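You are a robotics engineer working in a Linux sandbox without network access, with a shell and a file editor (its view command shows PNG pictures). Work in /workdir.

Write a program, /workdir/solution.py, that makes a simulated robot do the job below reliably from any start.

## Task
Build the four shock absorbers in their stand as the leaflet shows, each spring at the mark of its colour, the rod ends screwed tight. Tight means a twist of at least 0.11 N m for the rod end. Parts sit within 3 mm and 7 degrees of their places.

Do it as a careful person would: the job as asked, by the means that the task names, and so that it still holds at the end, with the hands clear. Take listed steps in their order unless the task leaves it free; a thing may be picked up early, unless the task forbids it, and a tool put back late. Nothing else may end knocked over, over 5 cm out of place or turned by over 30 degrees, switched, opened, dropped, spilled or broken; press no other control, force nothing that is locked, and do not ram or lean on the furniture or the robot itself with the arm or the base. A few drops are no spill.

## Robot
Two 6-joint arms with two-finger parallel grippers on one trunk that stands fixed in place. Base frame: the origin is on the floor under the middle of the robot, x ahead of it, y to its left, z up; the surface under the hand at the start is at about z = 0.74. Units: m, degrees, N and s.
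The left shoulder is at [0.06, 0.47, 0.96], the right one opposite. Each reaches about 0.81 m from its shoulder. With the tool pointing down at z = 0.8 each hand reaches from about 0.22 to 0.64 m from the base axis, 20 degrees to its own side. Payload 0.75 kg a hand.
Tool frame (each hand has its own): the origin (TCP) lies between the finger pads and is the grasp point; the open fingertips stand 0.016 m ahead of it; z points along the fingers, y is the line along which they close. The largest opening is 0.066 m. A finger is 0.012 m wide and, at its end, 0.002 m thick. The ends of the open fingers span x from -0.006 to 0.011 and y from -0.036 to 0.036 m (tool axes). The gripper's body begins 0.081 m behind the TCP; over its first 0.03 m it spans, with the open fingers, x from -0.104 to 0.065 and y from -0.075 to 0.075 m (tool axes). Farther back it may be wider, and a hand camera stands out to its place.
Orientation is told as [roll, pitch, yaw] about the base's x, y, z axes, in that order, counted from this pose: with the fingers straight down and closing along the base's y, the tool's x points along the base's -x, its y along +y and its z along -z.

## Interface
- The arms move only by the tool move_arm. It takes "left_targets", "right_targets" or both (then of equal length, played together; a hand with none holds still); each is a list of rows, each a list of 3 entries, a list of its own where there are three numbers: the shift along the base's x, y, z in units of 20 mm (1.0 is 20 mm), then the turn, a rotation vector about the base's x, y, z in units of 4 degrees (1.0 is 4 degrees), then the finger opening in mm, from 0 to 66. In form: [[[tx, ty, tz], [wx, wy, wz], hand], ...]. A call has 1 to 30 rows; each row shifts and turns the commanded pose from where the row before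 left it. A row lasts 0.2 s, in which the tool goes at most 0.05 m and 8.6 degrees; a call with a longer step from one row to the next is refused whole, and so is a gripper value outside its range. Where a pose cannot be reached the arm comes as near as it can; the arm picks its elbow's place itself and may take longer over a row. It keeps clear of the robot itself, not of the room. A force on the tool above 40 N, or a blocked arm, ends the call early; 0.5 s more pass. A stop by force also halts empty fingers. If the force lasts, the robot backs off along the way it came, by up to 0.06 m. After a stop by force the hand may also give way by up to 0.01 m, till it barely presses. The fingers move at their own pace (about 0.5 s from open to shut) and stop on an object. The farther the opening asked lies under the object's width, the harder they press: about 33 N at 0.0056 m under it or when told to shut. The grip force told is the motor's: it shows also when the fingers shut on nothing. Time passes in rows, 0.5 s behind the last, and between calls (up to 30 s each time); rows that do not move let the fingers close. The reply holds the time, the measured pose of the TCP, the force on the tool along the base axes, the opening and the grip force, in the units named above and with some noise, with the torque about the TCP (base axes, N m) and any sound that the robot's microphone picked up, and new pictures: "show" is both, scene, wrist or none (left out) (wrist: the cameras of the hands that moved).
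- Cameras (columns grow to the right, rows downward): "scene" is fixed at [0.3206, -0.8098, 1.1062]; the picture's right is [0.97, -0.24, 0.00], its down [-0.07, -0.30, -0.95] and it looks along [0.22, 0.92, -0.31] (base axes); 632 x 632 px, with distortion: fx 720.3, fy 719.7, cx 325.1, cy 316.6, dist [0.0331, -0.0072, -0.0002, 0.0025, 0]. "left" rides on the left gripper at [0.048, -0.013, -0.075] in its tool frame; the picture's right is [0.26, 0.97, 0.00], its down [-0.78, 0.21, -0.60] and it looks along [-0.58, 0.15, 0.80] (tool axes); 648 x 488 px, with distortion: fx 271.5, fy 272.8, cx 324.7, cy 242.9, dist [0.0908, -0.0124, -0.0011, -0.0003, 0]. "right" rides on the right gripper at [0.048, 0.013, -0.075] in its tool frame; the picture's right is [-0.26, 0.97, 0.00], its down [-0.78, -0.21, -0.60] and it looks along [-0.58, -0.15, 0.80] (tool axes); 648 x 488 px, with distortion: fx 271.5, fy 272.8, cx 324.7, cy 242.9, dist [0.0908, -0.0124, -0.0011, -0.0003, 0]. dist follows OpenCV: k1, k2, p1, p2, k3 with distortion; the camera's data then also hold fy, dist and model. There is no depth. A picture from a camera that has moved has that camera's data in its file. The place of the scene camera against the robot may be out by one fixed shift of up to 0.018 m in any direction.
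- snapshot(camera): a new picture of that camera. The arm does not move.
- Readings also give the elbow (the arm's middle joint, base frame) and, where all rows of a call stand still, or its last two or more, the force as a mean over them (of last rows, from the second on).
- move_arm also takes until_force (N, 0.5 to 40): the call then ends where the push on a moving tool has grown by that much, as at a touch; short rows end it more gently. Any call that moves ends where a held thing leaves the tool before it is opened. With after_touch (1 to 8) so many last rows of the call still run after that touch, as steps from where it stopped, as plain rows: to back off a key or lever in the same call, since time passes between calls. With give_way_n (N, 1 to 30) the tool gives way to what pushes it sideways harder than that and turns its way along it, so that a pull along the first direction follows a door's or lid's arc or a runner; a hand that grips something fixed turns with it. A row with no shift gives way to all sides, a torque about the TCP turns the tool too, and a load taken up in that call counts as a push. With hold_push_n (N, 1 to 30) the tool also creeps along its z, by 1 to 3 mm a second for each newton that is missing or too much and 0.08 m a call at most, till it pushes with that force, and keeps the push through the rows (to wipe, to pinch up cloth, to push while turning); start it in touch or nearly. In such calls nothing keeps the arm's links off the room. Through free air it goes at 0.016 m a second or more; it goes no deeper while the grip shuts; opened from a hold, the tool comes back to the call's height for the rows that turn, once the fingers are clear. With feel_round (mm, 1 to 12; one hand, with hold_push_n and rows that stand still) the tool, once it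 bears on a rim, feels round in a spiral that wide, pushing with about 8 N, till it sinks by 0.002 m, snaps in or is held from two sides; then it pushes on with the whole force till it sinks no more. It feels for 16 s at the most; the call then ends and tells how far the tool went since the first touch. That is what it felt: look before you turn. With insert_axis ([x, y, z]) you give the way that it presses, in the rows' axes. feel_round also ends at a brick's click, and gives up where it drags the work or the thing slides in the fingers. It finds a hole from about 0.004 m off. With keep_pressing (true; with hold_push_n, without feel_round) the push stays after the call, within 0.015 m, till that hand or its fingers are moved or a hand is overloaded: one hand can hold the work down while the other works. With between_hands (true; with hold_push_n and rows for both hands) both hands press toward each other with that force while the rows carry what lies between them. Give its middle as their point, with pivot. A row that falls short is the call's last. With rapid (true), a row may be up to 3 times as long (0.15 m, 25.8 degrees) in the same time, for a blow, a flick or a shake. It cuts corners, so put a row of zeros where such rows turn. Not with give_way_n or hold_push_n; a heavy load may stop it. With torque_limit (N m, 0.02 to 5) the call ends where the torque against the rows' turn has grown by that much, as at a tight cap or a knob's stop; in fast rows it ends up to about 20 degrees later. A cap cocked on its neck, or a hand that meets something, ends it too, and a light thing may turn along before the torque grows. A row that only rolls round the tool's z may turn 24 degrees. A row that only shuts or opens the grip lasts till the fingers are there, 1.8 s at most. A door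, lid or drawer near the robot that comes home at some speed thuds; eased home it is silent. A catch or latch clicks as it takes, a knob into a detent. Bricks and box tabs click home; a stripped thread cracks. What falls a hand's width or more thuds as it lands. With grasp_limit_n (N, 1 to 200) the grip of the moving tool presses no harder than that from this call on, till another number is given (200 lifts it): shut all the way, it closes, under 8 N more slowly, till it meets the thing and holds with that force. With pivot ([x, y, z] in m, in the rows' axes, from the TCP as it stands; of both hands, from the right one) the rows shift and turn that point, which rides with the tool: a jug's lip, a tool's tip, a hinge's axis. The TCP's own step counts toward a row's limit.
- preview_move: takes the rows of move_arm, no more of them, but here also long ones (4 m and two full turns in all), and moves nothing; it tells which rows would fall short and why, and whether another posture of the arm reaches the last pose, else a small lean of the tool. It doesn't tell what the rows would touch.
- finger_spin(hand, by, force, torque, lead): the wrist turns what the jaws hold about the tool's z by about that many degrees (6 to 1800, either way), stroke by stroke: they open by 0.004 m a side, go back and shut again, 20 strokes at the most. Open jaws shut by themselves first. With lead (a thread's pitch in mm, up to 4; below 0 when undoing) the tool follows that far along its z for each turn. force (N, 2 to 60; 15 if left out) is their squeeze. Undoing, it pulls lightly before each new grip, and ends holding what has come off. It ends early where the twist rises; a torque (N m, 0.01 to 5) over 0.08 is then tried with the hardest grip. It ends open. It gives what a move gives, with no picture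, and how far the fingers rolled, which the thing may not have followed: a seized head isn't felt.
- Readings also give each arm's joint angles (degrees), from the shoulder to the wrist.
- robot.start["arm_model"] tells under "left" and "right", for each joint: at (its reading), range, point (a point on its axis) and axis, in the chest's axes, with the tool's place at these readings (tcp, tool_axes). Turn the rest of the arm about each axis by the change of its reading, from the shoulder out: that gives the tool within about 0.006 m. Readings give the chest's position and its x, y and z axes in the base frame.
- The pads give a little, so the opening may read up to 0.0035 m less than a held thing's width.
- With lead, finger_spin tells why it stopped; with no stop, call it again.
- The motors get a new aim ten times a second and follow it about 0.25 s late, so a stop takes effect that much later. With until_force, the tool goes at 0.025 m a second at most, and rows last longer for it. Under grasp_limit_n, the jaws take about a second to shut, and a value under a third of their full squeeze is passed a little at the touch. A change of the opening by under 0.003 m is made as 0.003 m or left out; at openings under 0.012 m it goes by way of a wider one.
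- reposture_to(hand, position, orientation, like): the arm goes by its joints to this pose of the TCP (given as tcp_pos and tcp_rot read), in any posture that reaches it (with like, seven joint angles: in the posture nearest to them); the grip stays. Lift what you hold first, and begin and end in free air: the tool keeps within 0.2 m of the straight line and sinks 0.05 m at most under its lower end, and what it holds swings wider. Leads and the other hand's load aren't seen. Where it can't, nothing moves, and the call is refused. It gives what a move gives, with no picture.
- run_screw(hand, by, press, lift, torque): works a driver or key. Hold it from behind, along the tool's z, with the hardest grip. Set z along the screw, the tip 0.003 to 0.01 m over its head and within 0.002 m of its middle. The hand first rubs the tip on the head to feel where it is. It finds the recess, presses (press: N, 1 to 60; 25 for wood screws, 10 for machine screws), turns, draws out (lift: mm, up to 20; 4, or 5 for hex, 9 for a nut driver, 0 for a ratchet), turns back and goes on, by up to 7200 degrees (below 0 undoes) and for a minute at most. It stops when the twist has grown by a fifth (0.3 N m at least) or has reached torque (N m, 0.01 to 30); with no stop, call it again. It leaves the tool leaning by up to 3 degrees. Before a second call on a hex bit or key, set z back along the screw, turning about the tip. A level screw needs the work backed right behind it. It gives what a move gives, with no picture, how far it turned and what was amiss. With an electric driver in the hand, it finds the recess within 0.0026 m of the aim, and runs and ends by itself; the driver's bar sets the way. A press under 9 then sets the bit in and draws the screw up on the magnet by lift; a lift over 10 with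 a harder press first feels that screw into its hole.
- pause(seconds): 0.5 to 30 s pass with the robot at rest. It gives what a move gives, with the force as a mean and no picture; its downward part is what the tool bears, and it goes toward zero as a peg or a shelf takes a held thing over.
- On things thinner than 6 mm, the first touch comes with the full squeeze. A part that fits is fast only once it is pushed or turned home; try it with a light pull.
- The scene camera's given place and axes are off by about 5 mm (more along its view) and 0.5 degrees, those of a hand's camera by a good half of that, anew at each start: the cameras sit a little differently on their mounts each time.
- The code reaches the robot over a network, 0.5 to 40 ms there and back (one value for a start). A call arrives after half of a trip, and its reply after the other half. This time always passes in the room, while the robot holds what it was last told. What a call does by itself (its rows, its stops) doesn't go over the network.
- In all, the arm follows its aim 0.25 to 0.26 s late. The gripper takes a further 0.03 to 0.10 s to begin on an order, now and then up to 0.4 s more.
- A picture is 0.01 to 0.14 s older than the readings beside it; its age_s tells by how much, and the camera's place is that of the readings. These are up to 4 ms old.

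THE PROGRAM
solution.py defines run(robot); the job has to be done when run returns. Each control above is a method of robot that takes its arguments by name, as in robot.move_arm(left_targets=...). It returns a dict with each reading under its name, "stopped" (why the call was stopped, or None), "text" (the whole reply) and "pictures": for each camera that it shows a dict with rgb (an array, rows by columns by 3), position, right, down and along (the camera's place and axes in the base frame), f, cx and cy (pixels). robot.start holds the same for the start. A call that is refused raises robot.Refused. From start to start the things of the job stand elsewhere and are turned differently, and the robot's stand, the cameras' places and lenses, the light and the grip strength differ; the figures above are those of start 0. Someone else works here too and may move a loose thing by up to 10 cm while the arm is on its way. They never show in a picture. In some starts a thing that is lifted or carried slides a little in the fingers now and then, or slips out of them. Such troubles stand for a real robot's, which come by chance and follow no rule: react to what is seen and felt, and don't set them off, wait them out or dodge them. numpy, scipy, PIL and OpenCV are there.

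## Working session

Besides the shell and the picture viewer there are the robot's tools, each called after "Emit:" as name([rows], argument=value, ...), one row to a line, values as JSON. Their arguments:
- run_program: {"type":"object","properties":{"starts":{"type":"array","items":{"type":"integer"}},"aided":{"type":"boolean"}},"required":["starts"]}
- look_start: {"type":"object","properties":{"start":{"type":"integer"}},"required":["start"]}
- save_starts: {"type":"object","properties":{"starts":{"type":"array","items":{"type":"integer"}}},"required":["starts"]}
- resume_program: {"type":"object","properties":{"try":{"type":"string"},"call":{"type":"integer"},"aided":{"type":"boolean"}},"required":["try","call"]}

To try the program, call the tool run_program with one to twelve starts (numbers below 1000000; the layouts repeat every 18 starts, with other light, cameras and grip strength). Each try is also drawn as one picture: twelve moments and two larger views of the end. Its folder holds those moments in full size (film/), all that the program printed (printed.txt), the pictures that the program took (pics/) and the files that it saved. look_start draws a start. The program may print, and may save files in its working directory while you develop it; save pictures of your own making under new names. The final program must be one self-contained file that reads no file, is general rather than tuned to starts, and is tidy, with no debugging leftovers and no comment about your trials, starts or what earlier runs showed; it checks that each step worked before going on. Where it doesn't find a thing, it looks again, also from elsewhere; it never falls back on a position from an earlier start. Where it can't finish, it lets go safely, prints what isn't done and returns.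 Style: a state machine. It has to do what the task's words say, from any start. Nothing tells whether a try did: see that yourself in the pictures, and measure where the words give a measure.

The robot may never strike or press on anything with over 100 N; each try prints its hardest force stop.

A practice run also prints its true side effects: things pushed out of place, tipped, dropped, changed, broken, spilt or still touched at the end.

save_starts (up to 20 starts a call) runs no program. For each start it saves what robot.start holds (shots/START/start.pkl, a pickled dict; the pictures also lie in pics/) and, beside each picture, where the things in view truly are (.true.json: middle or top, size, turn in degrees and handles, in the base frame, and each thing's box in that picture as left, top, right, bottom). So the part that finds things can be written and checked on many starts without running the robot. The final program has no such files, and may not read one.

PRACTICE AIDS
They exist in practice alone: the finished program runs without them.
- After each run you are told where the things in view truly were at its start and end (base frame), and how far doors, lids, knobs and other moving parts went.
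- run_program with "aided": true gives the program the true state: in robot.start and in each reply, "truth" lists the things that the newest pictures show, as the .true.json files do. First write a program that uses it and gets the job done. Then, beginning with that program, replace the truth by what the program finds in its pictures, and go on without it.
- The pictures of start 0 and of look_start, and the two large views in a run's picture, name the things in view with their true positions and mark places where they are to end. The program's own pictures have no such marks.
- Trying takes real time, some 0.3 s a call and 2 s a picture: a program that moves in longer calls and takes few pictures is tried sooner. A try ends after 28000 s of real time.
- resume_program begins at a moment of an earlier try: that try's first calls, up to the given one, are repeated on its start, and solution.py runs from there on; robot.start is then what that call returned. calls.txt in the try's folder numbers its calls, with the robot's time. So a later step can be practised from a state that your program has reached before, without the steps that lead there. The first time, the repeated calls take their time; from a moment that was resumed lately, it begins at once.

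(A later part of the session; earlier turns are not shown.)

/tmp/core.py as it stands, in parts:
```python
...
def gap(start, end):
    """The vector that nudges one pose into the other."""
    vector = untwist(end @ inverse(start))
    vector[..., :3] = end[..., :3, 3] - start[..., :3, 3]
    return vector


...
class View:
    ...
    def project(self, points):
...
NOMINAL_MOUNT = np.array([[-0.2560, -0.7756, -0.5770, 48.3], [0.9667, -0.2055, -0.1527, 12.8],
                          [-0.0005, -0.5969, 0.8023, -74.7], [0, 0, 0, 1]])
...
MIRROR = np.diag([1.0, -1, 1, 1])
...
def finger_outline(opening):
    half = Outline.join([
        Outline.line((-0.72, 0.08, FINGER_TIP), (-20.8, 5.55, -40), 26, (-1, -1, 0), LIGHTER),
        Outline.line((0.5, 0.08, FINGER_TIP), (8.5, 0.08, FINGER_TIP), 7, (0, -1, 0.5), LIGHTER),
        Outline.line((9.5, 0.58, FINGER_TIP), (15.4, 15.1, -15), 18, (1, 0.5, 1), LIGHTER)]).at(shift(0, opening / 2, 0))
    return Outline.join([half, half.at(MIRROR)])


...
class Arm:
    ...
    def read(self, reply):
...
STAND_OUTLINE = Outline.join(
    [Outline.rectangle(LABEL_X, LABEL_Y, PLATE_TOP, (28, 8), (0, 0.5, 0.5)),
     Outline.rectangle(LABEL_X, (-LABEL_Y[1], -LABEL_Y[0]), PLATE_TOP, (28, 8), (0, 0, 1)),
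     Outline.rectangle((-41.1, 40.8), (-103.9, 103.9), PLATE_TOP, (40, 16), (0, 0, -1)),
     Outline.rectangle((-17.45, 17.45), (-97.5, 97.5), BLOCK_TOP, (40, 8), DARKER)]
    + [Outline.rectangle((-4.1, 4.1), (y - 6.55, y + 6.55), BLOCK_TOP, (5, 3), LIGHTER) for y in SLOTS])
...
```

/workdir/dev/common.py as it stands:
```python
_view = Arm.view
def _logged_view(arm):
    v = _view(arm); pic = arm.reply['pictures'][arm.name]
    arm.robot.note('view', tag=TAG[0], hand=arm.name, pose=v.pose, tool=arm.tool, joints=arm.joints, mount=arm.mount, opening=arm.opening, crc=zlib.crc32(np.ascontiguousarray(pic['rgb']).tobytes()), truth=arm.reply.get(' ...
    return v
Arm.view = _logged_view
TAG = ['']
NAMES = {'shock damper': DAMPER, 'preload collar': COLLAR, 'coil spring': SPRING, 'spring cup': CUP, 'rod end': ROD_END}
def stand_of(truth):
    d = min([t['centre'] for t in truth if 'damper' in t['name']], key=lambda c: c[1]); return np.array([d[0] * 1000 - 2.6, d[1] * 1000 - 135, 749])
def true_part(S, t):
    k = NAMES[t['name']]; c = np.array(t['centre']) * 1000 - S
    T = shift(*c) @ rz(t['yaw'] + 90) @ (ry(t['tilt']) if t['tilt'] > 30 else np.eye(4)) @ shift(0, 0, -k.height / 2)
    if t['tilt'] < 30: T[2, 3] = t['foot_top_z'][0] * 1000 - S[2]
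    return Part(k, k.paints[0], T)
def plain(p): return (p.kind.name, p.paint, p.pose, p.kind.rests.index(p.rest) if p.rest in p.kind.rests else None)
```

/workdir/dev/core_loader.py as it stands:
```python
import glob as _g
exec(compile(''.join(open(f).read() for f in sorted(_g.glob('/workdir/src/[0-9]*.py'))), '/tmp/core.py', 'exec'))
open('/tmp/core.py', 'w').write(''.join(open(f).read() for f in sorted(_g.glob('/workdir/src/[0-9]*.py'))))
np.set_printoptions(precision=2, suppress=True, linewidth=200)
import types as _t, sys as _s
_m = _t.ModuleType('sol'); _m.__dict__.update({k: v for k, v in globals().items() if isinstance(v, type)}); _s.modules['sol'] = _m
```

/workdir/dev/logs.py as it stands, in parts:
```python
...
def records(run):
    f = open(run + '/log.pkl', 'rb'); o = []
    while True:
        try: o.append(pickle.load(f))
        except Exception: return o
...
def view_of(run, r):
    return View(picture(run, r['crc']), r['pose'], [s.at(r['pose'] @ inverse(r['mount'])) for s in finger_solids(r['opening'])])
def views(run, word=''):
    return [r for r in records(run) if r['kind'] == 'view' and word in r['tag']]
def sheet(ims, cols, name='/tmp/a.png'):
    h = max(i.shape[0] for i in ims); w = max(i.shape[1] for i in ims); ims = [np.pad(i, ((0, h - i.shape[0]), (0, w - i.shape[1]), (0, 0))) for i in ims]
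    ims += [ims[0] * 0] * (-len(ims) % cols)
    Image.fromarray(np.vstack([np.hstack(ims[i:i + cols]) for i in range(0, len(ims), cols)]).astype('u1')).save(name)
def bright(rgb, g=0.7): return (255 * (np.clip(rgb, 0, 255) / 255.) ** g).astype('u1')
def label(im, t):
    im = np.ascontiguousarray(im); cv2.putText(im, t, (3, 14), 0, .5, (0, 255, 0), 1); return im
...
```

```bash
cd /workdir; cat src/70_sight.py
```

```text
# ---------------------------------------------------------------- finding parts

BOARD_GRID = box_corners(np.arange(-170, 131, 15), np.arange(-285, 286, 15), [0])
TABLE_GRID = np.stack(np.meshgrid(np.arange(*TABLE_X, 2.0), np.arange(*TABLE_Y, 2.0), [5.0]), -1)[:, :, 0]
SCENERY = [STAND_PLATE, STAND_BLOCK, TOY, LEAFLET]
HALO = 4
SURE = 0.8
MOST_SEEDS = 1500


def ramp(values, low, high):
    return np.clip((values - low) / (high - low), 0, 1)


def standing_out(layer, size):
    """By how much the patches narrower than so many pixels exceed their surroundings."""
    return np.minimum(cv2.morphologyEx(layer, cv2.MORPH_TOPHAT, np.ones((int(size) | 1,) * 2, np.uint8)), layer + 0.13)


def board_colours(view):
    return sample(view.rgb, view.project(BOARD_GRID[view.shows(BOARD_GRID, SCENERY)]))


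def log_levels(colours, wood):
    return np.log(colours / np.float32(wood) + np.float32([0.1, 0.12, 0.18]))


class Painting:
    """How strongly each pixel of a view shows each paint, and which pixels look at the open bench."""

    def __init__(self, view, wood, scenery):
        self.view = view
        height, width = view.rgb.shape[:2]
        pixels = np.stack(np.meshgrid(np.arange(1.5, width, 4), np.arange(1.5, height, 4)), -1)
        ground = view.on_level(pixels, TABLE_TOP)
        clear = (ground[:, 0] > TABLE_X[0]) & (ground[:, 0] < TABLE_X[1] + 40) & (abs(ground[:, 1]) < TABLE_Y[1])
        for solid in view.screens + list(scenery):
            clear[clear] = ~solid.hides(view.eye, ground[clear], 1.5)
        self.clear = np.float32(cv2.resize(np.float32(clear.reshape(pixels.shape[:2])), (width, height)) > 0.8)
        red, green, blue = np.moveaxis(log_levels(cv2.GaussianBlur(view.rgb, (0, 0), 0.7), wood), -1, 0) * self.clear
        scale = view.focal[0] / max(view.eye[2], 70)
        self.paints = {"blue": ramp(blue - red, 0.6, 0.95),
                       "red": ramp(standing_out(red - green, 40 * scale), 0.25, 0.65),
                       "yellow": ramp(standing_out(green - blue, 40 * scale), 0.2, 0.55),
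                       "dark": ramp(standing_out(-red, 22 * scale), 0.4, 0.95) * ramp(blue - red, -0.15, 0.1)}
        self.paints["dark"] *= 1 - cv2.dilate(ramp(blue - red, 0.8, 1.1), np.ones((3, 3), np.uint8))

    def seeds(self):
        """Places on the bench where a paint gathers, with a rank that favours near and upright sight."""
        near = length(TABLE_GRID[:, 0, 1:2] - self.view.eye[1]) < 330
        grid = TABLE_GRID[near]
        pixels = self.view.project(grid)
        inside = np.float32(((pixels > 0) & (pixels < self.clear.shape[::-1])).all(-1))
        for paint, layer in self.paints.items():
            blur = 5 if paint in SPRING.paints else 3
            flat = cv2.GaussianBlur(sample(layer, pixels) * inside, (0, 0), blur)
            for place in grid[(flat == cv2.dilate(flat, np.ones((4 * blur + 1,) * 2))) & (flat > 0.5 / blur)]:
                slope = angle_between(self.view.eye - place, UP)
                if slope < 60:
                    yield length(self.view.eye - place) * (1 + slope / 60), paint, place

    def match(self, part, poses, slide):
        """Slide a part's silhouettes over the picture; gives each one's likeness, share in sight and middle."""
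        shape, eye = part.kind.shape, self.view.eye
        middle = carry(poses[0], shape.middle)
        distance, ahead = length(middle - eye), unit(middle - eye)
        right = unit(np.cross(ahead, self.view.pose[:3, 1]))
        axes = np.array([right, np.cross(ahead, right), ahead])
        half = int(shape.reach * 1.1) + HALO + 2
        ticks = np.arange(-half - slide, half + slide + 1.0)
        pixels = self.view.project(middle + axes[0] * ticks[:, None] + axes[1] * ticks[:, None, None])
        clear, paint = (cv2.remap(layer, np.float32(pixels), None, cv2.INTER_LINEAR)
                        for layer in (self.clear, self.paints[part.paint]))
        paint = shape.soften(paint)
        brush = cv2.getStructuringElement(cv2.MORPH_ELLIPSE, (2 * HALO + 1,) * 2)
        results = []
        for pose in poses:
            turn, origin = axes @ pose[:3, :3], axes @ (pose[:3, 3] - eye)

            def cells(points):
                local = points @ turn.T + origin
                return local[:, :2] / local[:, 2:] * distance + half

            drawn = np.zeros((2 * half + 1,) * 2, np.float32)
            shape.draw(drawn, cells, -origin @ turn)
            drawn = shape.soften(drawn)
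            common, own, other = (cv2.matchTemplate(image, pattern, cv2.TM_CCORR) for image, pattern in (
                (paint * clear, drawn), (clear, drawn ** 2), (paint ** 2 * clear, cv2.dilate(np.float32(drawn > 0.2), brush))))
            whole = (drawn ** 2).sum() + 1e-3
            gain = np.clip(common / (own + 1e-3), shape.faintest, 1)
            likeness = 2 * gain * common / (gain ** 2 * (own + 0.15 * (whole - own)) + other)
            row, column = np.unravel_index(np.argmax(likeness), likeness.shape)
            results.append((likeness[row, column], own[row, column] / whole,
                            middle + axes[0] * (column - slide) + axes[1] * (row - slide)))
        return [np.array(column) for column in zip(*results)]

    def guess(self, part, headings, place, slide):
        """The heading and the pose at which a resting part fits best near a line of sight, and its likeness."""
        likeness, share, middles = self.match(part, [resting_pose(part, heading, self.view.eye, place)
                                                     for heading in headings], slide)
        best = np.argmax(likeness * (share > 0.5))
        return likeness[best] * (share[best] > 0.5), part.at(resting_pose(part, headings[best], self.view.eye, middles[best]))


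def resting_pose(part, heading, eye, through):
    """Pose of a part at rest whose middle lies on the line of sight through a point."""
    def placed(pose):
        middle = carry(pose, part.kind.shape.middle)
        place = eye + (through - eye) * (middle[2] - eye[2]) / min(through[2] - eye[2], -1)
        return shift(*(place - middle)) @ pose, place

    pose, place = placed(rz(heading) @ part.rest.pose)
    if ground_at(place) < 0:
        return placed(raised(pose, TABLE_TOP))[0]
    return placed(raised(ry(90), RACK_HEIGHT))[0] if part.at(pose).racked else pose


def agreement(part, paintings):
    """The heading that the nearest views agree on, its likeness there, and those views, the clearest first."""
    middle, headings = part.middle, part.rest.headings
    around = middle + ring_points(0.5 * part.kind.shape.reach, 0, 8)
    ranks = [length(middle - other.view.eye) / (other.view.shows(around).mean() + 1e-6) ** 2 for other in paintings]
    nearest = [paintings[index] for index in np.argsort(ranks)[:3] if ranks[index] < 600]
    if not nearest:
        return 0.0, 0, []
    poses = [resting_pose(part, heading, middle + 100 * UP, middle) for heading in headings]
    likeness, share, _ = (np.array(column) for column in zip(*(other.match(part, poses, 5) for other in nearest)))
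    weight = share ** 3 * likeness ** 2 + 1e-6
    mean = (weight * likeness).sum(0) / (weight.sum(0) + 0.02)
    best = np.argmax(mean)
    return mean[best], headings[best], [nearest[index] for index in np.argsort(-weight[:, best]) if share[index, best] > 0.6]


def fit_part(view, part, doubt, roll, starts, radii, others=()):
    """The best of the edge fits that begin at the given changes of a part's pose.

    The doubt is that of a nudge; roll is the doubt about the part's own axis.
    """
    centre, colour = shift(*part.kind.shape.middle), EDGE_COLOURS[part.paint]
    along = np.outer(part.pose[:3, 2], part.pose[:3, 2])
    spread = np.diag(np.square(doubt, dtype=float))
    roll = 0.02 if part.kind in (COLLAR, CUP) else roll
    spread[3:, 3:] = (np.eye(3) - along) @ spread[3:, 3:] @ (np.eye(3) - along) + along * roll ** 2

    def visible(pose):
        pose = pose @ inverse(centre)
        outline = part.kind.shape.outline(carry(inverse(pose), view.eye), colour).at(pose)
        behind = view.eye + (outline.points - view.eye) * 1.6
        return outline[view.shows(behind) & view.shows(outline.points, others)]

    fits = [fit_outline(view, visible, Fit(part.pose @ centre @ start, spread), radii, swell=0.5) for start in starts]
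    fit = max(fits, key=Fit.merit)
    fit.pose = fit.pose @ inverse(centre)
    return fit


def eye_roll(view, pose):
    """The turn about its axis that puts a damper's brass ring where the view shows it; edge on, none shows."""
    eye = carry(inverse(pose), view.eye)
    ways = ring_points(1, 0, 36)
    ways = ways[6 - 3.5 * ways[:, 0] < min(7.5, 12 - 8.5 * (eye[2] - 6) / length(eye[:2]))]
    if len(ways) < 6:
        return 0.0
    rolls = yaw_of(eye) + np.arange(-80, 81)
    faces, red = pose @ rz(rolls) @ shift(3.5, 0, 6) @ ry(90), np.log(view.rgb[..., 0] + 10)
    ring, rim = (sample(red, view.project(carry(faces, np.vstack([radius * ways for radius in radii])))).mean(1)
                 for radii in ((2.2, 2.8), (4.0, 4.6)))
    roll = rolls[np.argmax(ring - rim)] if (ring - rim).max() > 0.3 else yaw_of(eye) + 90
    return (roll + 90) % 180 - 90


def fit_resting(view, part):
    """Sharpen the pose of a part that lies on the bench."""
    kind = part.kind
    radii = np.maximum(np.array([3, 2, 1.5, 1, 0.8]) * 270 / length(part.middle - view.eye), 2)
    if part.racked:
        square = part.at(ry(90))
        square = square.at(shift(*(part.middle - square.middle)) @ square.pose)
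        return fit_part(view, square, [3, 3, 0.7, 0.2, 0.2, 0.3], 0.2, [np.eye(4)], radii)
    near_edge = ground_at(part.middle, 16) != ground_at(part.middle, -5)
    lean = 10 if near_edge else 1.0 if part.rest.standing else 2
    roll = 30 if kind in (SPRING, DAMPER) else 12 if part.rest.standing else lean
    starts = [np.eye(4)]
    if kind is SPRING:
        starts = rz(np.arange(0, 360, 60))
    elif kind is DAMPER:
        upright = inverse(part.pose)[:3, 2]
        starts = [twist(np.r_[0, 0, 0, turn * upright]) @ rz(spun) for turn in (0, -6, 6) for spun in range(0, 180, 45)]
    fit = fit_part(view, part, [4, 4, 3 if near_edge else 0.5, lean, lean, 10], roll, starts, radii)
    if kind is DAMPER:
        fit.pose = fit.pose @ rz(eye_roll(view, fit.pose))
    return fit


def track(painting, part):
    """Look for a resting part where it was last seen; None if it is not there."""
    view, middle = painting.view, part.middle
    likeness, share, middles = painting.match(part, [part.pose], 8)
    way = middles[0] - view.eye
    step = view.eye + way * (middle[2] - view.eye[2]) / min(way[2], -1) - middle
    fit = max((fit_resting(view, part.at(shift(*move) @ part.pose)) for move in (step, np.zeros(3))), key=Fit.merit)
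    by_paint = likeness[0] > 0.7 and share[0] > 0.3 and fit.share > 0.42
    by_edges = fit.share > 0.75 and fit.found > 30
    found = part.at(fit.pose) if by_paint or by_edges else None
    if fit.share < 0.62 and part.kind is not DAMPER:
        sureness, other = identify(painting, part.paint, middle, [painting], [part.kind])
        if sureness > SURE and (found is None or fit_resting(view, other).merit() > 1.5 * fit.merit()):
            return other
    return found


FIRM_DOUBT, SWUNG_DOUBT = (1.2, 0.25, 1.2, 0.7, 1.2, 0.7), (2.5, 0.3, 2.5, 1, 8, 1)
SLIDES = (-13, -10, -7.5, -5, -2.5, 2.5, 5)
SLIPS = [twist((x, 0, z, 0, turn, 0)) for turn in (0, 15, -15, 32, -32)
         for x, z in ((0, 0), (5, 0), (-5, 0), (0, 6), (0, -6))]


def clamped(pose, contact):
    """A part's pose in the tool frame once the jaws have centred it and set its axis along their pads."""
    axis = pose[:3, 2]
    turn = np.degrees(np.cross(axis, unit(axis * [1, 0, 1])))
    held = nudged(pose @ shift(0, 0, contact), np.r_[0, 0, 0, turn])
    held[1, 3] = 0
    return held @ shift(0, 0, -contact)


def fit_held(view, mount, part, anchors):
    """Measure a part's pose in the tool frame, and whether it has slid or swung away from the anchors, its poses so far."""
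    own = copy.copy(view)
    own.move_to(mount)
    starts = rz(np.arange(0, 360, 60)) if part.kind is SPRING else [np.eye(4)]

    def attempt(poses, doubt, starts):
        roll = 30 if part.kind is SPRING else 0.5 if part.kind is DAMPER else 3
        return max((fit_part(own, part.at(pose), doubt, roll, starts, (9, 6, 4, 2.5, 2)) for pose in poses), key=Fit.merit)

    def beats(fit, other):
        return fit.merit() > 1.25 * other.merit() + 4 and fit.share > 0.5

    firm, moved = attempt(anchors, FIRM_DOUBT, starts), False
    if firm.share < 0.85 and part.kind in (DAMPER, SPRING):
        slid = attempt([anchors[-1] @ shift(0, 0, slide) for slide in SLIDES], FIRM_DOUBT, starts[::2])
        slid = attempt([slid.pose], FIRM_DOUBT, starts)
        if beats(slid, firm):
            firm, moved = slid, True
    swung = attempt([firm.pose if moved else anchors[-1]], SWUNG_DOUBT, starts)
    if max(firm.share, swung.share) < 0.6:
        pivot = shift(*PAD_POINT)
        far = attempt([pivot @ slip @ inverse(pivot) @ anchors[-1] for slip in SLIPS], SWUNG_DOUBT, starts[::3])
        if far.merit() > 1.3 * swung.merit():
            swung = attempt([far.pose], SWUNG_DOUBT, starts)
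    return (swung, True) if beats(swung, firm) else (firm, moved)


STACK_BANDS = {DAMPER: (12, 9, 23, 30), COLLAR: (12, 5, 38, 41), SPRING: (11, 7, 44, 60), CUP: (12, 8, 101.5, 106),
               ROD_END: (5, 2.5, 114, 120)}
SPRING_HUES = {"red": ((1, -1, 0), 0.24), "yellow": ((0, 1, -1), 0.11)}


def parts_shown(view, slot):
    """How many parts, from the damper up, a view from the side shows in their seats; None if the slot is hidden.

    Each is told by a band (radius, half width, lower and upper edge) on its near side: dark, or in its paint.
    """
    wood = np.median(board_colours(view), 0)
    facing = shift(0, slot, 0) @ rz(yaw_of(view.eye - (0, slot, 0)))
    for count, kind in enumerate(KINDS):
        radius, half, low, high = STACK_BANDS[kind]
        band = box_corners([0], np.linspace(-half, half, 9), np.arange(low, high, 0.5))
        band[:, 0] = np.sqrt(radius ** 2 - band[:, 1] ** 2)
        band = carry(facing, band)
        shown = view.shows(band)
        if shown.mean() < 0.6:
            return None
        levels = log_levels(sample(view.rgb, view.project(band[shown])), wood)
        hue, least = SPRING_HUES[paint_for(SPRING, slot)]
        if not (levels.mean(0) @ hue > least if kind is SPRING else np.median(levels[:, 0]) < -1.05):
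            return count
    return len(KINDS)


def overlap(balls, others):
    """How deep two sets of balls reach into each other."""
    return (balls[:, None, 3] + others[:, 3] - length(balls[:, None, :3] - others[:, :3])).max(initial=-np.inf)


def covers(part, eye, place):
    way = unit(place - eye)
    return (length(np.cross(part.balls[:, :3] - eye, way)) < part.balls[:, 3] + 5).any()


def identify(painting, paint, place, paintings, kinds=KINDS):
    """The part that best explains a patch of paint in all the views, and how sure that is."""
    guesses = [painting.guess(Part(kind, paint, None, rest), rest.headings, place, 22 if kind is SPRING else 12)
               for kind in kinds if paint in kind.paints for rest in kind.rests]
    least = max(0.6, max(likeness for likeness, _ in guesses) - 0.15)
    rated = [(*agreement(part, paintings), part) for likeness, part in guesses if likeness > least]
    least = max([0.7] + [entry[0] - 0.08 for entry in rated])
    best = (0.0, None)
    for likeness, heading, clearest, part in rated:
        if likeness < least or not clearest:
            continue
        parts = [other.guess(part, [heading], part.middle, 5)[1] for other in clearest[:2]]
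        if part.kind is SPRING:
            sureness, part = likeness, parts[0]
        else:
            fits = [fit_resting(other.view, part) for other, part in zip(clearest, parts)]
            sureness = (likeness + min(sum(fit.found for fit in fits) / (0.85 * sum(fit.sought for fit in fits) + 5), 1.1)) / 2
            part = part.at(max(fits, key=Fit.merit).pose)
        sureness -= 0.02 * part.kind.rests.index(part.rest)
        if sureness > best[0]:
            best = (sureness, part)
            part.sureness = sureness
    return best


def find_parts(paintings, known=()):
    """All parts beyond the known ones that the views show, the surest first."""
    found = []
    seeds = sorted(((*seed, painting) for painting in paintings for seed in painting.seeds()), key=lambda seed: seed[0])
    for _, paint, place, painting in seeds[:MOST_SEEDS]:
        parts = list(known) + [part for _, part in found]
        if any(covers(part, painting.view.eye, place) for part in parts
               if paint == part.paint or (paint == "dark" and part.kind in (DAMPER, CUP))):
            continue
        if paint == "dark" and RACK.hides(painting.view.eye, place[None], 4)[0]:
            continue
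        sureness, part = identify(painting, paint, place, paintings)
        if sureness > SURE - 0.1:
            rivals = [entry for entry in found if overlap(part.balls, entry[1].balls) > 7]
            if all(sureness > entry[0] for entry in rivals) and all(overlap(part.balls, other.balls) < 7 for other in known):
                found = [entry for entry in found if entry not in rivals] + [(sureness, part)]
    return [part for _, part in sorted(found, key=lambda entry: -entry[0])]
```

```bash
cd /workdir; cat dev/main.py dev/logs.py dev/cks.py; ls runs | tail -15; ls runs/039_start196
```

```text
RESUME = ''
STOP_AT = None
B_ = [None]; TR = [None]; T0 = [0]
MOST_SETBACKS, MINUTES, ONLY = 14, 112, None
class TimeUp(BaseException): pass
def tr(*a):
    if time.time() - T0[0] > 60 * MINUTES or (B_[0] and B_[0].robot.last['clock'] - T0[1] > 33 * MINUTES): T0[:] = [1e12, 1e12]; raise TimeUp()
    TR[0].write(' '.join(str(x) for x in a) + '\n'); TR[0].flush()
def wrap(owner, name, after):
    get = (lambda: owner[name]) if isinstance(owner, dict) else (lambda: getattr(owner, name)); f = get()
    def g(*a, **k):
        r = f(*a, **k)
        try: after(r, *a, **k)
        except Exception: tr('logerr', traceback.format_exc()[-200:])
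        return r
    if isinstance(owner, dict): owner[name] = g
    else: setattr(owner, name, g)
def tilt_of(T): return angle_between(T[:3, 2], -UP)
def true_near(kind, point):
    spy = B_[0].robot; S = getattr(B_[0], 'S', None)
    if S is None or not spy.truth: return ''
    L = [(np.array(t['centre']) * 1000 - S, t) for t in spy.truth if NAMES.get(t['name']) is kind]
    if not L: return ''
    c, t = min(L, key=lambda a: length(a[0] - point))
    return 'true %s t%s y%s' % ((c - point).round(1), t['tilt'], t['yaw']) if length(c - point) < 25 else ''
def centre(p): return carry(p.pose, (0, 0, p.kind.height / 2))
def _track(r, painting, part):
    B_[0].robot.note('track', part=plain(part), seen=r and plain(r))
    tr('  track', None if r is None else '%s a%.0f rest%d' % ((centre(r) - centre(part)).round(1), angle_between(r.pose[:3, 2], part.pose[:3, 2]), r.kind.rests.index(r.rest)), true_near(part.kind, centre(r or part)))
def _held(r, view, mount, part, anchors):
    r, slid = r; part = part.at(anchors[-1])
    a = B_[0].arm; B_[0].robot.note('held', part=plain(part), fit=r.pose); w = part.at(a.tool @ r.pose); d = centre(part.at(r.pose)) - centre(part)
    tr('  held w%.1f share %.2f/%d d%s pitch %.1f' % (a.opening, r.share, r.sought, d.round(1), gap(part.pose, r.pose)[4] if part.kind is not SPRING else np.degrees(np.cross(part.pose[:3, 2], r.pose[:3, 2])[1])), 'tilt %.1f' % w.tilt, 'SLID' * slid, true_near(part.kind, centre(w)))
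_ss = sight_stand
def sight_stand(arm, view, *a):
    p = view.pose.copy(); T = arm.tool; _ss(arm, view, *a); ok = view.sighted
    if TAG[0] not in ('SURVEY', 'APPROACH', 'PICK'): tr('  sight', ok and (carry(view.pose @ inverse(arm.mount), PAD_POINT) - carry(T, PAD_POINT)).round(1))
    if ok: arm.robot.note('sighted', pose=view.pose, tool=arm.tool)
    return ok
SINKS = []
def _sink(r, arm, depth, *a, **k): SINKS.append('%.1f/%.1f' % (r, depth))
def _press(r, B, level):
    f = carry(B.arm.tool, B.held.pose[:3, 3]); tr('  press', ' '.join(s.split('/')[0] if s.endswith('/5.0') else s.replace('/2.5', "'") for s in SINKS), 'foot', (f - [0, B.slot * (B.move.stop.rest is None), 0]).round(1)); SINKS.clear()
def _land(r, arm, goal, point=(0, 0, 0), *a, **k):
    SINKS.clear(); e = carry(arm.tool, point) - carry(goal, point); calls = arm.robot.n - LAND[0]
    if calls > 4 or length(e) > 1.5: tr('  land', calls, e.round(1), 'trim', abs(arm.trim).max(0).round(1))
LAND = [0]; _ld = Arm.land
def _land0(arm, *a, **k): LAND[0] = arm.robot.n; return _ld(arm, *a, **k)
Arm.land = _land0
def _descend(r, arm, goal, rise, point=PAD_POINT): tr('  descend', ' '.join(SINKS), (carry(arm.tool, point) - carry(goal, point)).round(1)); SINKS.clear()
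def _setback(r, B, reason): tr('  SETBACK', reason); NOTES.append('%s:%s' % (TAG[0], reason[:50]))
LAGS = []
def _turn(r, s, *d):
    a = s.arm; LAGS.append('%.0f' % (100 * a.torque)); end_of(s)
def end_of(s):
    a = s.arm; END[:] = ['w%.1f f%.0f' % (a.opening, a.reply[a.name + '_gripper_force']), (carry(a.tool, EYE_IN_TOOL) - s.eye).round(1), true_near(DAMPER, np.array([0, s.slot, 62]))]
def _roll(r, a, d, rest=0):
    if rest: _turn(r, B_[0].screwings[B_[0].slot])
def _grip(r, a, o, *k):
    if TAG[0] in ('SCREW', 'TIGHTEN') and o < 10: LAGS.append('%s w%.1f:' % ((carry(a.tool, EYE_IN_TOOL) - B_[0].screwings[B_[0].slot].eye).round(1), a.opening))
END = []
def _spin(r, s):
    a = s.arm; s.turned < 181 and tr('  posture', a.name, a.joints.round(), 'tilt', s.spin_tilt, s.wrench_tilt)
    tr('  spin %d' % s.turned, *LAGS, *END); LAGS.clear()
def _wrench(r, s): tr('  wrench %d' % s.turned, *LAGS, *END, 'TIGHT' * int(s.tight)); LAGS.clear()
def _slide(r, *a):
    if r is not None: tr('  STAND SLID', r[:2, 3].round(1), round(yaw_of(r[:3, 0]), 1)); NOTES.append('slid%s' % r[:2, 3].round())
def _shown(r, view, slot):
    if r != len(B_[0].stacks[slot]): tr('  SHOWN', slot, r, len(B_[0].stacks[slot]))
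def _release(r, B, rise):
    if TAG[0] == 'FIT': p = B.stacks[B.slot][-1]; tr('  released', true_near(p.kind, centre(p)))
def _back(r, s, d): abs(d) == 90 and tr('  pinch failed', d)
def _found(r, P, known=()): tr('  found in %d views (%d seeds):' % (len(P), sum(len(list(p.seeds())) for p in P)), ' '.join('%s%s%.2f' % (p.kind.name[:2], p.middle.round().astype(int)[:2], p.sureness) for p in r))
def _eye(r, view, pose):
    if TAG[0] == 'CARRY': tr('  eye roll', round(r))
NOTES = []
def run(robot):
    _register(); T0[:] = [time.time(), robot.start['clock']]; spy = Spy(robot); TR[0] = open('trace.txt', 'w'); G = globals()
    wrap(G, 'track', _track); wrap(G, 'eye_roll', _eye); wrap(G, 'fit_held', _held); wrap(G, 'find_parts', _found); wrap(Arm, 'sink', _sink); wrap(Arm, 'land', _land); wrap(Arm, 'descend', _descend)
    wrap(Builder, 'press_down', _press); wrap(Builder, 'setback', _setback); wrap(Screwing, 'turn', _turn); wrap(Screwing, 'spin', _spin); wrap(Screwing, 'wrench', _wrench); wrap(Arm, 'roll', _roll); wrap(Arm, 'grip', _grip); wrap(G, 'stand_slide', _slide); wrap(G, 'parts_shown', _shown); wrap(Builder, 'release', _release); wrap(Screwing, 'go_back', _back)
    if RESUME: B, state = restore(spy, RESUME)
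    else:
        B, state = Builder(spy), State.CALIBRATE
        B.S = stand_of(spy.start['truth']) if spy.start.get('truth') else None
    B_[0] = B; spy.note('stand', S=B.S); cpu = time.process_time()
    try:
        while state is not State.DONE:
            TAG[0] = state.name; checkpoint(spy, (B, state)); line = '%s n%d t%.0f' % (state.name, spy.n, spy.last['clock'])
            if state is State.APPROACH:
                m = B.move; T = m.goal @ m.hold
                line = '\n' + line + ' %s %s slot %d cost %.1f at %s t%.0f pick %.0f%s put %.0f%s%s' % (m.arm.name, m.part.kind.name, B.slot, m.cost, m.part.middle.round(), m.part.tilt, tilt_of(m.grasp), 'ua'[int(m.grasp[2, 0] > 0)], tilt_of(T), 'ua'[int(T[2, 0] > 0)], ' -> %s' % m.goal[:3, 3].round() if m.stop.rest else '')
            if state is State.INSPECT: spy.note('inspect', counts=[len(s) for s in B.stacks.values()])
            tr(line)
            if STOP_AT and eval(STOP_AT): break
            if sum(B.setbacks.values()) >= MOST_SETBACKS: break
            if ONLY and state is State.CHOOSE and not B.abandoned:
                pick = ONLY[int(os.getcwd().split('start')[-1]) % len(ONLY)] if 'start' in os.getcwd() else ONLY[int(spy.start['left_tcp_pos'][0] * 1e4) % len(ONLY)]
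                B.abandoned = {s: 'dev' for i, s in enumerate(SLOTS) if i not in pick}; B.tidied = [p.middle for p in B.loose]; tr(os.getcwd())
            state = B.step(state)
    except TimeUp: print('time up')
    except Exception: print(traceback.format_exc()[-450:]); tr(traceback.format_exc())
    print('t%.0f cpu%.0f' % (spy.last['clock'], time.process_time() - cpu), [len(s) for s in B.stacks.values()], 'tight', len(B.tight), '; '.join(NOTES)[:400])
import glob, pickle, zlib, json, os, sys
import numpy as np
from PIL import Image
exec(open('/workdir/dev/core_loader.py').read())
def records(run):
    f = open(run + '/log.pkl', 'rb'); o = []
    while True:
        try: o.append(pickle.load(f))
        except Exception: return o
_idx = {}
def picture(run, crc):
    if run not in _idx:
        c = run + '/crc.json'
        if not os.path.exists(c):
            json.dump({zlib.crc32(np.array(Image.open(p).convert('RGB')).tobytes()): p for p in glob.glob(run + '/pics/*.png')}, open(c, 'w'))
        _idx[run] = json.load(open(c))
    p = _idx[run][str(crc)]; d = json.load(open(p[:-3] + 'json')); d['rgb'] = np.array(Image.open(p).convert('RGB')); return d
def view_of(run, r):
    return View(picture(run, r['crc']), r['pose'], [s.at(r['pose'] @ inverse(r['mount'])) for s in finger_solids(r['opening'])])
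def views(run, word=''):
    return [r for r in records(run) if r['kind'] == 'view' and word in r['tag']]
def sheet(ims, cols, name='/tmp/a.png'):
    h = max(i.shape[0] for i in ims); w = max(i.shape[1] for i in ims); ims = [np.pad(i, ((0, h - i.shape[0]), (0, w - i.shape[1]), (0, 0))) for i in ims]
    ims += [ims[0] * 0] * (-len(ims) % cols)
    Image.fromarray(np.vstack([np.hstack(ims[i:i + cols]) for i in range(0, len(ims), cols)]).astype('u1')).save(name)
def bright(rgb, g=0.7): return (255 * (np.clip(rgb, 0, 255) / 255.) ** g).astype('u1')
def label(im, t):
    im = np.ascontiguousarray(im); cv2.putText(im, t, (3, 14), 0, .5, (0, 255, 0), 1); return im
def crop(v, P, half, size=400, pts=None, g=0.7):
    """upright perspective crop around a world point, half width in mm"""
    P = np.array(P, float); f = unit(P - v.eye); a = unit(np.cross(f, UP)); b = np.cross(f, a); t = np.linspace(-half, half, size)
    uv = v.project(P + a * t[None, :, None] + b * t[:, None, None]).astype('f4')
    im = bright(cv2.remap(v.rgb, uv[..., 0], uv[..., 1], cv2.INTER_CUBIC), g)
    for Q, col in pts or []:
        if not len(Q): continue
        d = np.atleast_2d(Q) - v.eye; d = d / (d @ f)[:, None] * length(P - v.eye)
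        for x, y in zip(d @ a, d @ b): cv2.circle(im, (int(round((x + half) / 2 / half * (size - 1) * 16)), int(round((y + half) / 2 / half * (size - 1) * 16))), 14, col, -1, cv2.LINE_AA, 4)
    return im
def flat(v, T, half, z0, z1, res=0.1, g=0.7, grid=5):
    """picture laid on the plane through a part's axis that faces the camera"""
    e = carry(inverse(T), v.eye); a = unit(np.array([-e[1], e[0], 0])); u = np.arange(-half, half, res); w = np.arange(z1, z0, -res)
    uv = v.project(carry(T, (a * u[None, :, None] + UP * w[:, None, None]).reshape(-1, 3))).reshape(len(w), len(u), 2).astype('f4')
    im = bright(cv2.remap(v.rgb, uv[..., 0], uv[..., 1], cv2.INTER_CUBIC), g)
    for k in range(int(np.ceil(z0 / grid)) * grid, int(z1), grid):
        y = int(round((z1 - k) / res)); im[y - 1:y, ::4] = (0, 255, 0); cv2.putText(im, str(k), (0, y - 2), 0, .4, (0, 255, 0))
    for k in range(-int(half // grid) * grid, int(half), grid): im[::4, int(round((k + half) / res))] = (0, 255, 0)
    return im
def replay(run, n0, n1):
    """joint commands (integrated from the rows) and readings between two calls, from the checkpoint at n0"""
    import types
    G = globals()
    if 'restore' not in G:
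        src = open('/workdir/dev/common.py').read() + open('/workdir/dev/harness.py').read() + open('/workdir/dev/common.py').read(); exec(src[src.index('def restore'):].split('_view = Arm.view')[0], G)
    for k, v in G.items():
        if isinstance(v, type): setattr(sys.modules['sol'], k, v)
    B, state = restore(None, run + '/ck/%04d.pkl' % n0); out = []; cmd = {a.name: links(a.sign, a.command)[3] for a in B.arms}
    for r in records(run):
        if r['kind'] == 'call' and n0 < r['n'] <= n1 and r['name'] == 'move_arm':
            a = [a for a in B.arms if a.name + '_targets' in r['args']][0]; rows = r['args'][a.name + '_targets']
            for t, w, g in rows: cmd[a.name] = nudged(cmd[a.name], np.r_[np.array(t) * 20, np.array(w) * 4])
            a.read(r['rep']); out.append(dict(n=r['n'], arm=a, q=a.joints.copy(), cmd=joints_for(a.sign, cmd[a.name]), rows=len(rows), grip=g, rep=r['rep'], tool=a.tool))
    return B, out
def plot(series, title='', size=(480, 170), ylim=None, marks=()):
    """series: [(x, y, colour)]"""
    w, h = size; im = np.full((h, w, 3), 255, 'u1'); X = np.concatenate([s[0] for s in series]); Y = np.concatenate([s[1] for s in series])
    x0, x1 = X.min(), X.max() + 1e-9; y0, y1 = ylim or (np.nanmin(Y), np.nanmax(Y) + 1e-9); step = 10 ** np.floor(np.log10((y1 - y0) / 1.5))
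    px = lambda x: int(30 + (x - x0) / (x1 - x0) * (w - 35)); py = lambda y: int(h - 5 - (np.clip(y, y0, y1) - y0) / (y1 - y0) * (h - 10))
    if (y1 - y0) / step > 8: step *= 2
    for y in np.arange(np.ceil(y0 / step) * step, y1, step):
        cv2.line(im, (30, py(y)), (w, py(y)), (0, 0, 0) if abs(y) < 1e-9 else (215, 215, 215)); cv2.putText(im, '%g' % round(y, 6), (0, py(y) + 4), 0, .35, (0, 0, 0))
    for x, t in marks: cv2.putText(im, t, (px(x), h - 2), 0, .3, (0, 120, 0))
    for x, y, c in series:
        for a, b in zip(x, y):
            if np.isfinite(b): cv2.circle(im, (px(a), py(b)), 1, c, -1)
    cv2.putText(im, title, (35, 12), 0, .42, (0, 130, 0)); return im
exec(open('/workdir/dev/logs.py').read())
G=globals(); src=open('/workdir/dev/harness.py').read(); exec(src[src.index('def restore'):].split('_view = Arm.view')[0],G)
for k,v in list(G.items()):
    if isinstance(v,type): setattr(sys.modules['sol'],k,v)
def ck(run,word,nth=0):
    n=[int(l.split()[1][1:]) for l in open(run+'/trace.txt') if l.startswith(word.split('|')[0]) and word.split('|')[-1] in l][nth]
    return restore(None,run+'/ck/%04d.pkl'%n)[0]
038_start4
038_start5
038_start7
039_start182
039_start184
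039_start185
039_start186
039_start188
039_start189
039_start191
039_start192
039_start194
039_start195
039_start196
039_start197
calls.txt
ck
crc.json
film
film.png
log.pkl
pics
printed.txt
solution.py
trace.txt
```

```bash
cd /workdir; export OMP_NUM_THREADS=1 OPENBLAS_NUM_THREADS=1; head -24 runs/039_start196/trace.txt; cat dev/harness.py; cat > /tmp/k1.py <<'E'
exec(open('/workdir/dev/logs.py').read())
run='/workdir/runs/039_start196'
V=views(run,'CALIBRATE')
ims=[]
for r in V:
    print(r['n'],r.get('arm'),[k for k in r if k not in('pose','mount')], r['mount'][:3,3].round(1))
E
python /tmp/k1.py
```

```text
CALIBRATE n0 t0
  sight [-22.6 -28.4   1.3]
  sight [-2.8 -2.7 -0.9]
  sight [-1.  -0.9  0.2]
  sight [-0.1  0.4 -0.3]
  sight [ 0.1  0.4 -0. ]
  sight [-20.4 -26.7  -1.3]
  sight [-9.8 -0.6 -5.3]
  sight False
  sight [  2.5 -11.1  11.9]
  sight [0.2 4.7 2. ]
  sight False
  sight [-0.6 -0.  -0.4]
SURVEY n15 t52
  found in 16 views (146 seeds): cu[ -10 -234]1.04 co[-84  75]1.02 co[-115  231]1.02 co[ 88 122]1.02 co[-115  279]1.02 cu[ -48 -424]0.97 sp[  28 -387]0.96 cu[-86 -93]0.95 ro[ -38 -184]0.95 sp[  62 -203]0.94 sp[  69 -139]0.93 sp[  72 -257]0.93 ro[-134 -299]0.91 cu[-72  32]0.91 ro[-142  -87]0.89 da[-39 183]0.88 da[-39 135]0.87 ro[-151 -237]0.87 da[-39 231]0.83 da[-39 279]0.81 ro[ -26 -171]0.78
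CHOOSE n32 t97

APPROACH n32 t97 left damper slot -72 cost 3.2 at [-39. 183.  17.] t90 pick 26a put 64u
  track [-0.2  0.4 -1. ] a0 rest0 true [ 0.1 -0.3  1.5] t90 y-90.0
PICK n33 t119
  descend 21.6/21.8 [-1.4  0.6  0.4]
  held w16.6 share 0.69/209 d[0.2 0.2 0.4] pitch 0.3 tilt 90.9  true [ 0.3 -0.8  1.6] t90 y-90.0
CARRY n41 t132
  sight [ 0.4 -0.8  0. ]


# ================= development harness (not part of the final program)
import pickle, sys, types, zlib, os, time, traceback
np.set_printoptions(precision=2, suppress=True, linewidth=200)
def _register():
    m = types.ModuleType('sol'); sys.modules['sol'] = m
    for k, v in list(globals().items()):
        if isinstance(v, (type, types.FunctionType)) and getattr(v, '__module__', '') in (globals().get('__name__', 'builtins'), 'sol', 'builtins') and k[0] != '_':
            try: v.__module__ = 'sol'
            except TypeError: continue
            setattr(m, k, v)
def _slim(rep):
    o = {k: v for k, v in rep.items() if k != 'pictures'}
    o['pictures'] = {h: dict({k: v for k, v in p.items() if k != 'rgb'}, crc=zlib.crc32(np.ascontiguousarray(p['rgb']).tobytes())) for h, p in (rep.get('pictures') or {}).items()}
    return o
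class Spy:
    def __init__(s, robot):
        s._r = robot; s.start = robot.start; s.Refused = robot.Refused; s.n = 0; s.last = robot.start; s.f = open('log.pkl', 'wb'); s.truth = robot.start.get('truth')
        s.note('call', name='start', args={}, rep=_slim(robot.start))
    def note(s, kind, **d):
        pickle.dump(dict(d, kind=kind, n=s.n), s.f); s.f.flush()
    def __getattr__(s, name):
        if name.startswith('__'): raise AttributeError(name)
        def f(**k):
            rep = getattr(s._r, name)(**k); s.n += 1
            if 'clock' in rep: s.last = rep
            if rep.get('truth') is not None: s.truth = rep['truth']
            s.note('call', name=name, args=k, rep=_slim(rep)); return rep
        return f
class _P(pickle.Pickler):
    def persistent_id(s, o):
        if isinstance(o, Spy): return 'robot'
        if isinstance(o, dict) and 'pictures' in o and 'stopped' in o: return 'reply'
        if isinstance(o, View): return 'view'
        if isinstance(o, Kind): return 'kind:' + o.name
        if isinstance(o, State): return 'state:' + o.name
        if isinstance(o, Rest): return [ 'rest:%d:%d' % (i, k.rests.index(o)) for i, k in enumerate(KINDS) if o in k.rests][0]
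def checkpoint(spy, state, tag=''):
    os.makedirs('ck', exist_ok=True)
    with open('ck/%04d.pkl' % spy.n, 'wb') as f: _P(f).dump(state)
def restore(spy, path):
    class U(pickle.Unpickler):
        def persistent_load(s, i):
            if i.startswith('kind:'): return [k for k in globals().values() if isinstance(k, Kind) and k.name == i[5:]][0]
            if i.startswith('state:'): return State[i[6:]]
            if i.startswith('rest:'): return KINDS[int(i.split(':')[1])].rests[int(i.split(':')[2])]
            return {'robot': spy, 'reply': spy.start if spy else None, 'view': None}[i]
    if spy: spy.n = int(os.path.basename(path)[:4])
    return U(open(path, 'rb')).load()
0 None ['tag', 'hand', 'tool', 'joints', 'opening', 'crc', 'truth', 'kind', 'n'] [ 48.3 -12.8 -74.7]
1 None ['tag', 'hand', 'tool', 'joints', 'opening', 'crc', 'truth', 'kind', 'n'] [ 48.3  12.8 -74.7]
3 None ['tag', 'hand', 'tool', 'joints', 'opening', 'crc', 'truth', 'kind', 'n'] [ 48.6 -11.1 -73.6]
4 None ['tag', 'hand', 'tool', 'joints', 'opening', 'crc', 'truth', 'kind', 'n'] [ 48.6 -11.1 -73.6]
5 None ['tag', 'hand', 'tool', 'joints', 'opening', 'crc', 'truth', 'kind', 'n'] [ 48.6 -11.1 -73.6]
6 None ['tag', 'hand', 'tool', 'joints', 'opening', 'crc', 'truth', 'kind', 'n'] [ 48.6 -11.1 -73.6]
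7 None ['tag', 'hand', 'tool', 'joints', 'opening', 'crc', 'truth', 'kind', 'n'] [ 48.6 -11.1 -73.6]
9 None ['tag', 'hand', 'tool', 'joints', 'opening', 'crc', 'truth', 'kind', 'n'] [ 51.6  15.  -79. ]
10 None ['tag', 'hand', 'tool', 'joints', 'opening', 'crc', 'truth', 'kind', 'n'] [ 51.6  15.  -79. ]
11 None ['tag', 'hand', 'tool', 'joints', 'opening', 'crc', 'truth', 'kind', 'n'] [ 51.6  15.  -79. ]
12 None ['tag', 'hand', 'tool', 'joints', 'opening', 'crc', 'truth', 'kind', 'n'] [ 51.6  15.  -79. ]
13 None ['tag', 'hand', 'tool', 'joints', 'opening', 'crc', 'truth', 'kind', 'n'] [ 51.6  15.  -79. ]
14 None ['tag', 'hand', 'tool', 'joints', 'opening', 'crc', 'truth', 'kind', 'n'] [ 51.6  15.  -79. ]
15 None ['tag', 'hand', 'tool', 'joints', 'opening', 'crc', 'truth', 'kind', 'n'] [ 51.6  15.  -79. ]
```

```bash
cd /workdir; export OMP_NUM_THREADS=1 OPENBLAS_NUM_THREADS=1; cat > /tmp/k1.py <<'E'
exec(open('/workdir/dev/logs.py').read())
for run in sorted(glob.glob('/workdir/runs/03[789]_*')):
    V=views(run,'CALIBRATE'); o=[]
    for h in ('left','right'):
        r=[r for r in V if r['hand']==h][-1]
        nom=NOMINAL_MOUNT if h=='right' else MIRROR @ NOMINAL_MOUNT @ np.diag([-1.0, 1, 1, 1])
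        o.append(gap(nom,r['mount']).round(1))
    print(run[-12:],*o)
run='/workdir/runs/039_start196'
V=[r for r in views(run,'CALIBRATE') if r['hand']=='right']
S={r['n']:r for r in records(run) if r['kind']=='sighted'}
ims=[]
for r in V:
    v=view_of(run,r)
    im=bright(v.rgb).copy()
    if r['n'] in S:
        v.pose=S[r['n']]['pose']
    for p in v.project(STAND_OUTLINE.points): cv2.circle(im,tuple(int(x) for x in p),1,(0,255,0),-1)
    o=finger_outline(r['opening']); v2=view_of(run,r); v2.pose=r['mount']
    for p in v2.project(o.points): cv2.circle(im,tuple(int(x) for x in p),1,(255,0,255),-1)
    ims.append(label(im,str(r['n'])))
sheet(ims,3)
E
python /tmp/k1.py
```

```text
s/037_start0 [-1.1 -0.9 -0.   0.2  0.1  0.1] [-1.6 -0.9  1.6  0.2  0.   0.3]
s/037_start1 [-2.1  0.4 -0.1 -0.  -0.  -0.3] [-1.2  1.9 -1.8 -0.3  0.2  0.8]
/037_start10 [ 2.6  1.3 -2.4 -0.3  0.1 -0.1] [ 3.7 -3.6 -1.8  0.1 -0.1  0.3]
/037_start11 [-3.7 -0.3  4.  -0.1  0.1 -0.2] [ 1.9  2.1  3.5 -0.1  0.1  0.1]
/037_start13 [ 2.5 -2.3 -2.6 -0.3  0.  -0.3] [-4.1 -0.1  6.  -0.  -0.1  0.2]
/037_start14 [-0.3  0.7  1.3 -0.2  0.4 -0.3] [ 3.2 -0.1 -5.7  0.1  0.   0.6]
/037_start16 [-1.4  0.3 -2.  -0.3  0.4 -0.1] [-3.7  0.6  2.7  0.3  0.1  0.5]
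s/037_start2 [-0.1 -1.1 -1.7 -0.1  0.1 -0. ] [-0.8  3.2 -5.   0.2 -0.1 -0. ]
s/037_start3 [ 1.1 -2.1  3.9 -0.4  0.1 -0.1] [ 0.8  1.  -1.2  0.2 -0.  -0.3]
s/037_start4 [-1.1 -0.5  3.1 -0.1  0.1 -0.2] [ 1.2  2.2  0.7 -0.1  0.1  0.1]
s/037_start5 [-2.3  1.1  1.6 -0.2  0.2 -0.2] [-4.4 -3.1  6.2  0.2 -0.   0.3]
s/037_start7 [ 2.7 -0.4 -2.1 -0.3  0.   0.1] [ 2.6 -0.1 -7.9  0.3  0.1  0.1]
s/038_start0 [-1.1 -1.  -0.   0.2  0.1  0.1] [-1.6 -0.9  1.6  0.2  0.   0.3]
s/038_start1 [-2.1  0.4 -0.1 -0.  -0.  -0.3] [-1.2  1.9 -1.8 -0.3  0.2  0.8]
/038_start10 [ 2.6  1.3 -2.4 -0.3  0.1 -0.1] [ 3.7 -3.6 -1.8  0.1 -0.1  0.2]
/038_start11 [-3.7 -0.3  4.  -0.1  0.1 -0.2] [ 1.9  2.1  3.5 -0.1  0.1  0.1]
/038_start13 [ 2.6 -2.3 -2.6 -0.3  0.  -0.3] [-4.1 -0.1  6.  -0.  -0.1  0.2]
/038_start14 [-0.3  0.7  1.3 -0.2  0.4 -0.3] [ 3.2 -0.1 -5.7  0.1  0.   0.6]
/038_start16 [-1.4  0.3 -2.  -0.3  0.4 -0.1] [-3.7  0.6  2.7  0.3  0.1  0.5]
s/038_start2 [-0.1 -1.  -1.7 -0.1  0.1 -0. ] [-0.8  3.2 -5.   0.2 -0.1 -0. ]
s/038_start3 [ 1.1 -2.1  3.9 -0.4  0.1 -0.1] [ 0.8  1.  -1.2  0.2 -0.  -0.3]
s/038_start4 [-1.1 -0.5  3.1 -0.1  0.1 -0.2] [ 1.2  2.2  0.7 -0.1  0.1  0.1]
s/038_start5 [-2.3  1.1  1.6 -0.2  0.2 -0.2] [-4.4 -3.1  6.3  0.2 -0.   0.3]
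s/038_start7 [ 2.7 -0.4 -2.1 -0.3  0.   0.1] [ 2.6 -0.1 -7.9  0.3  0.1  0.1]
039_start182 [ 0.1  0.6  1.2  0.   0.1 -0.1] [-2.1  0.5  0.3  0.1  0.1  0.2]
039_start184 [-0.8  1.9  1.4 -0.  -0.  -0.3] [-0.7  1.7 -0.7  0.1 -0.   0.1]
039_start185 [-0.2  0.2 -0.8 -0.5  0.2 -0.2] [-0.6 -0.9 -2.4  0.1 -0.   0.4]
039_start186 [ 2.   1.2 -0.1 -0.1  0.   0.1] [0.9 2.6 0.7 0.1 0.  0.1]
039_start188 [ 4.   2.4 -3.3 -0.1  0.3 -0.4] [-0.5 -0.8  1.7  0.1 -0.1 -0. ]
039_start189 [ 2.1 -4.  -5.8 -0.2  0.3  0.2] [ 1.5 -0.8  2.9  0.1  0.1  0.1]
039_start191 [ 1.  -1.3 -0.2  0.  -0.  -0. ] [-1.4  0.5  3.2  0.4  0.2  0.2]
039_start192 [ 1.5  0.4 -4.2 -0.2  0.2  0.2] [ 4.8 -2.9 -4.3  0.1  0.1  0.4]
039_start194 [-0.5  1.5  2.7 -0.4 -0.2 -0.5] [-2.5 -1.5  3.5  0.1  0.   0.4]
039_start195 [-1.7 -0.2 -0.9 -0.2  0.  -0.1] [ 4.1  1.7 -3.3  0.1 -0.1 -0. ]
039_start196 [ 0.3  1.7  1.1 -0.1  0.2 -0.1] [ 3.3  2.2 -4.3 -0.2 -0.   0.4]
039_start197 [ 1.5  2.3 -1.9 -0.4  0.1 -0.5] [ 1.6  0.3 -0.9  0.3 -0.   0.5]
```

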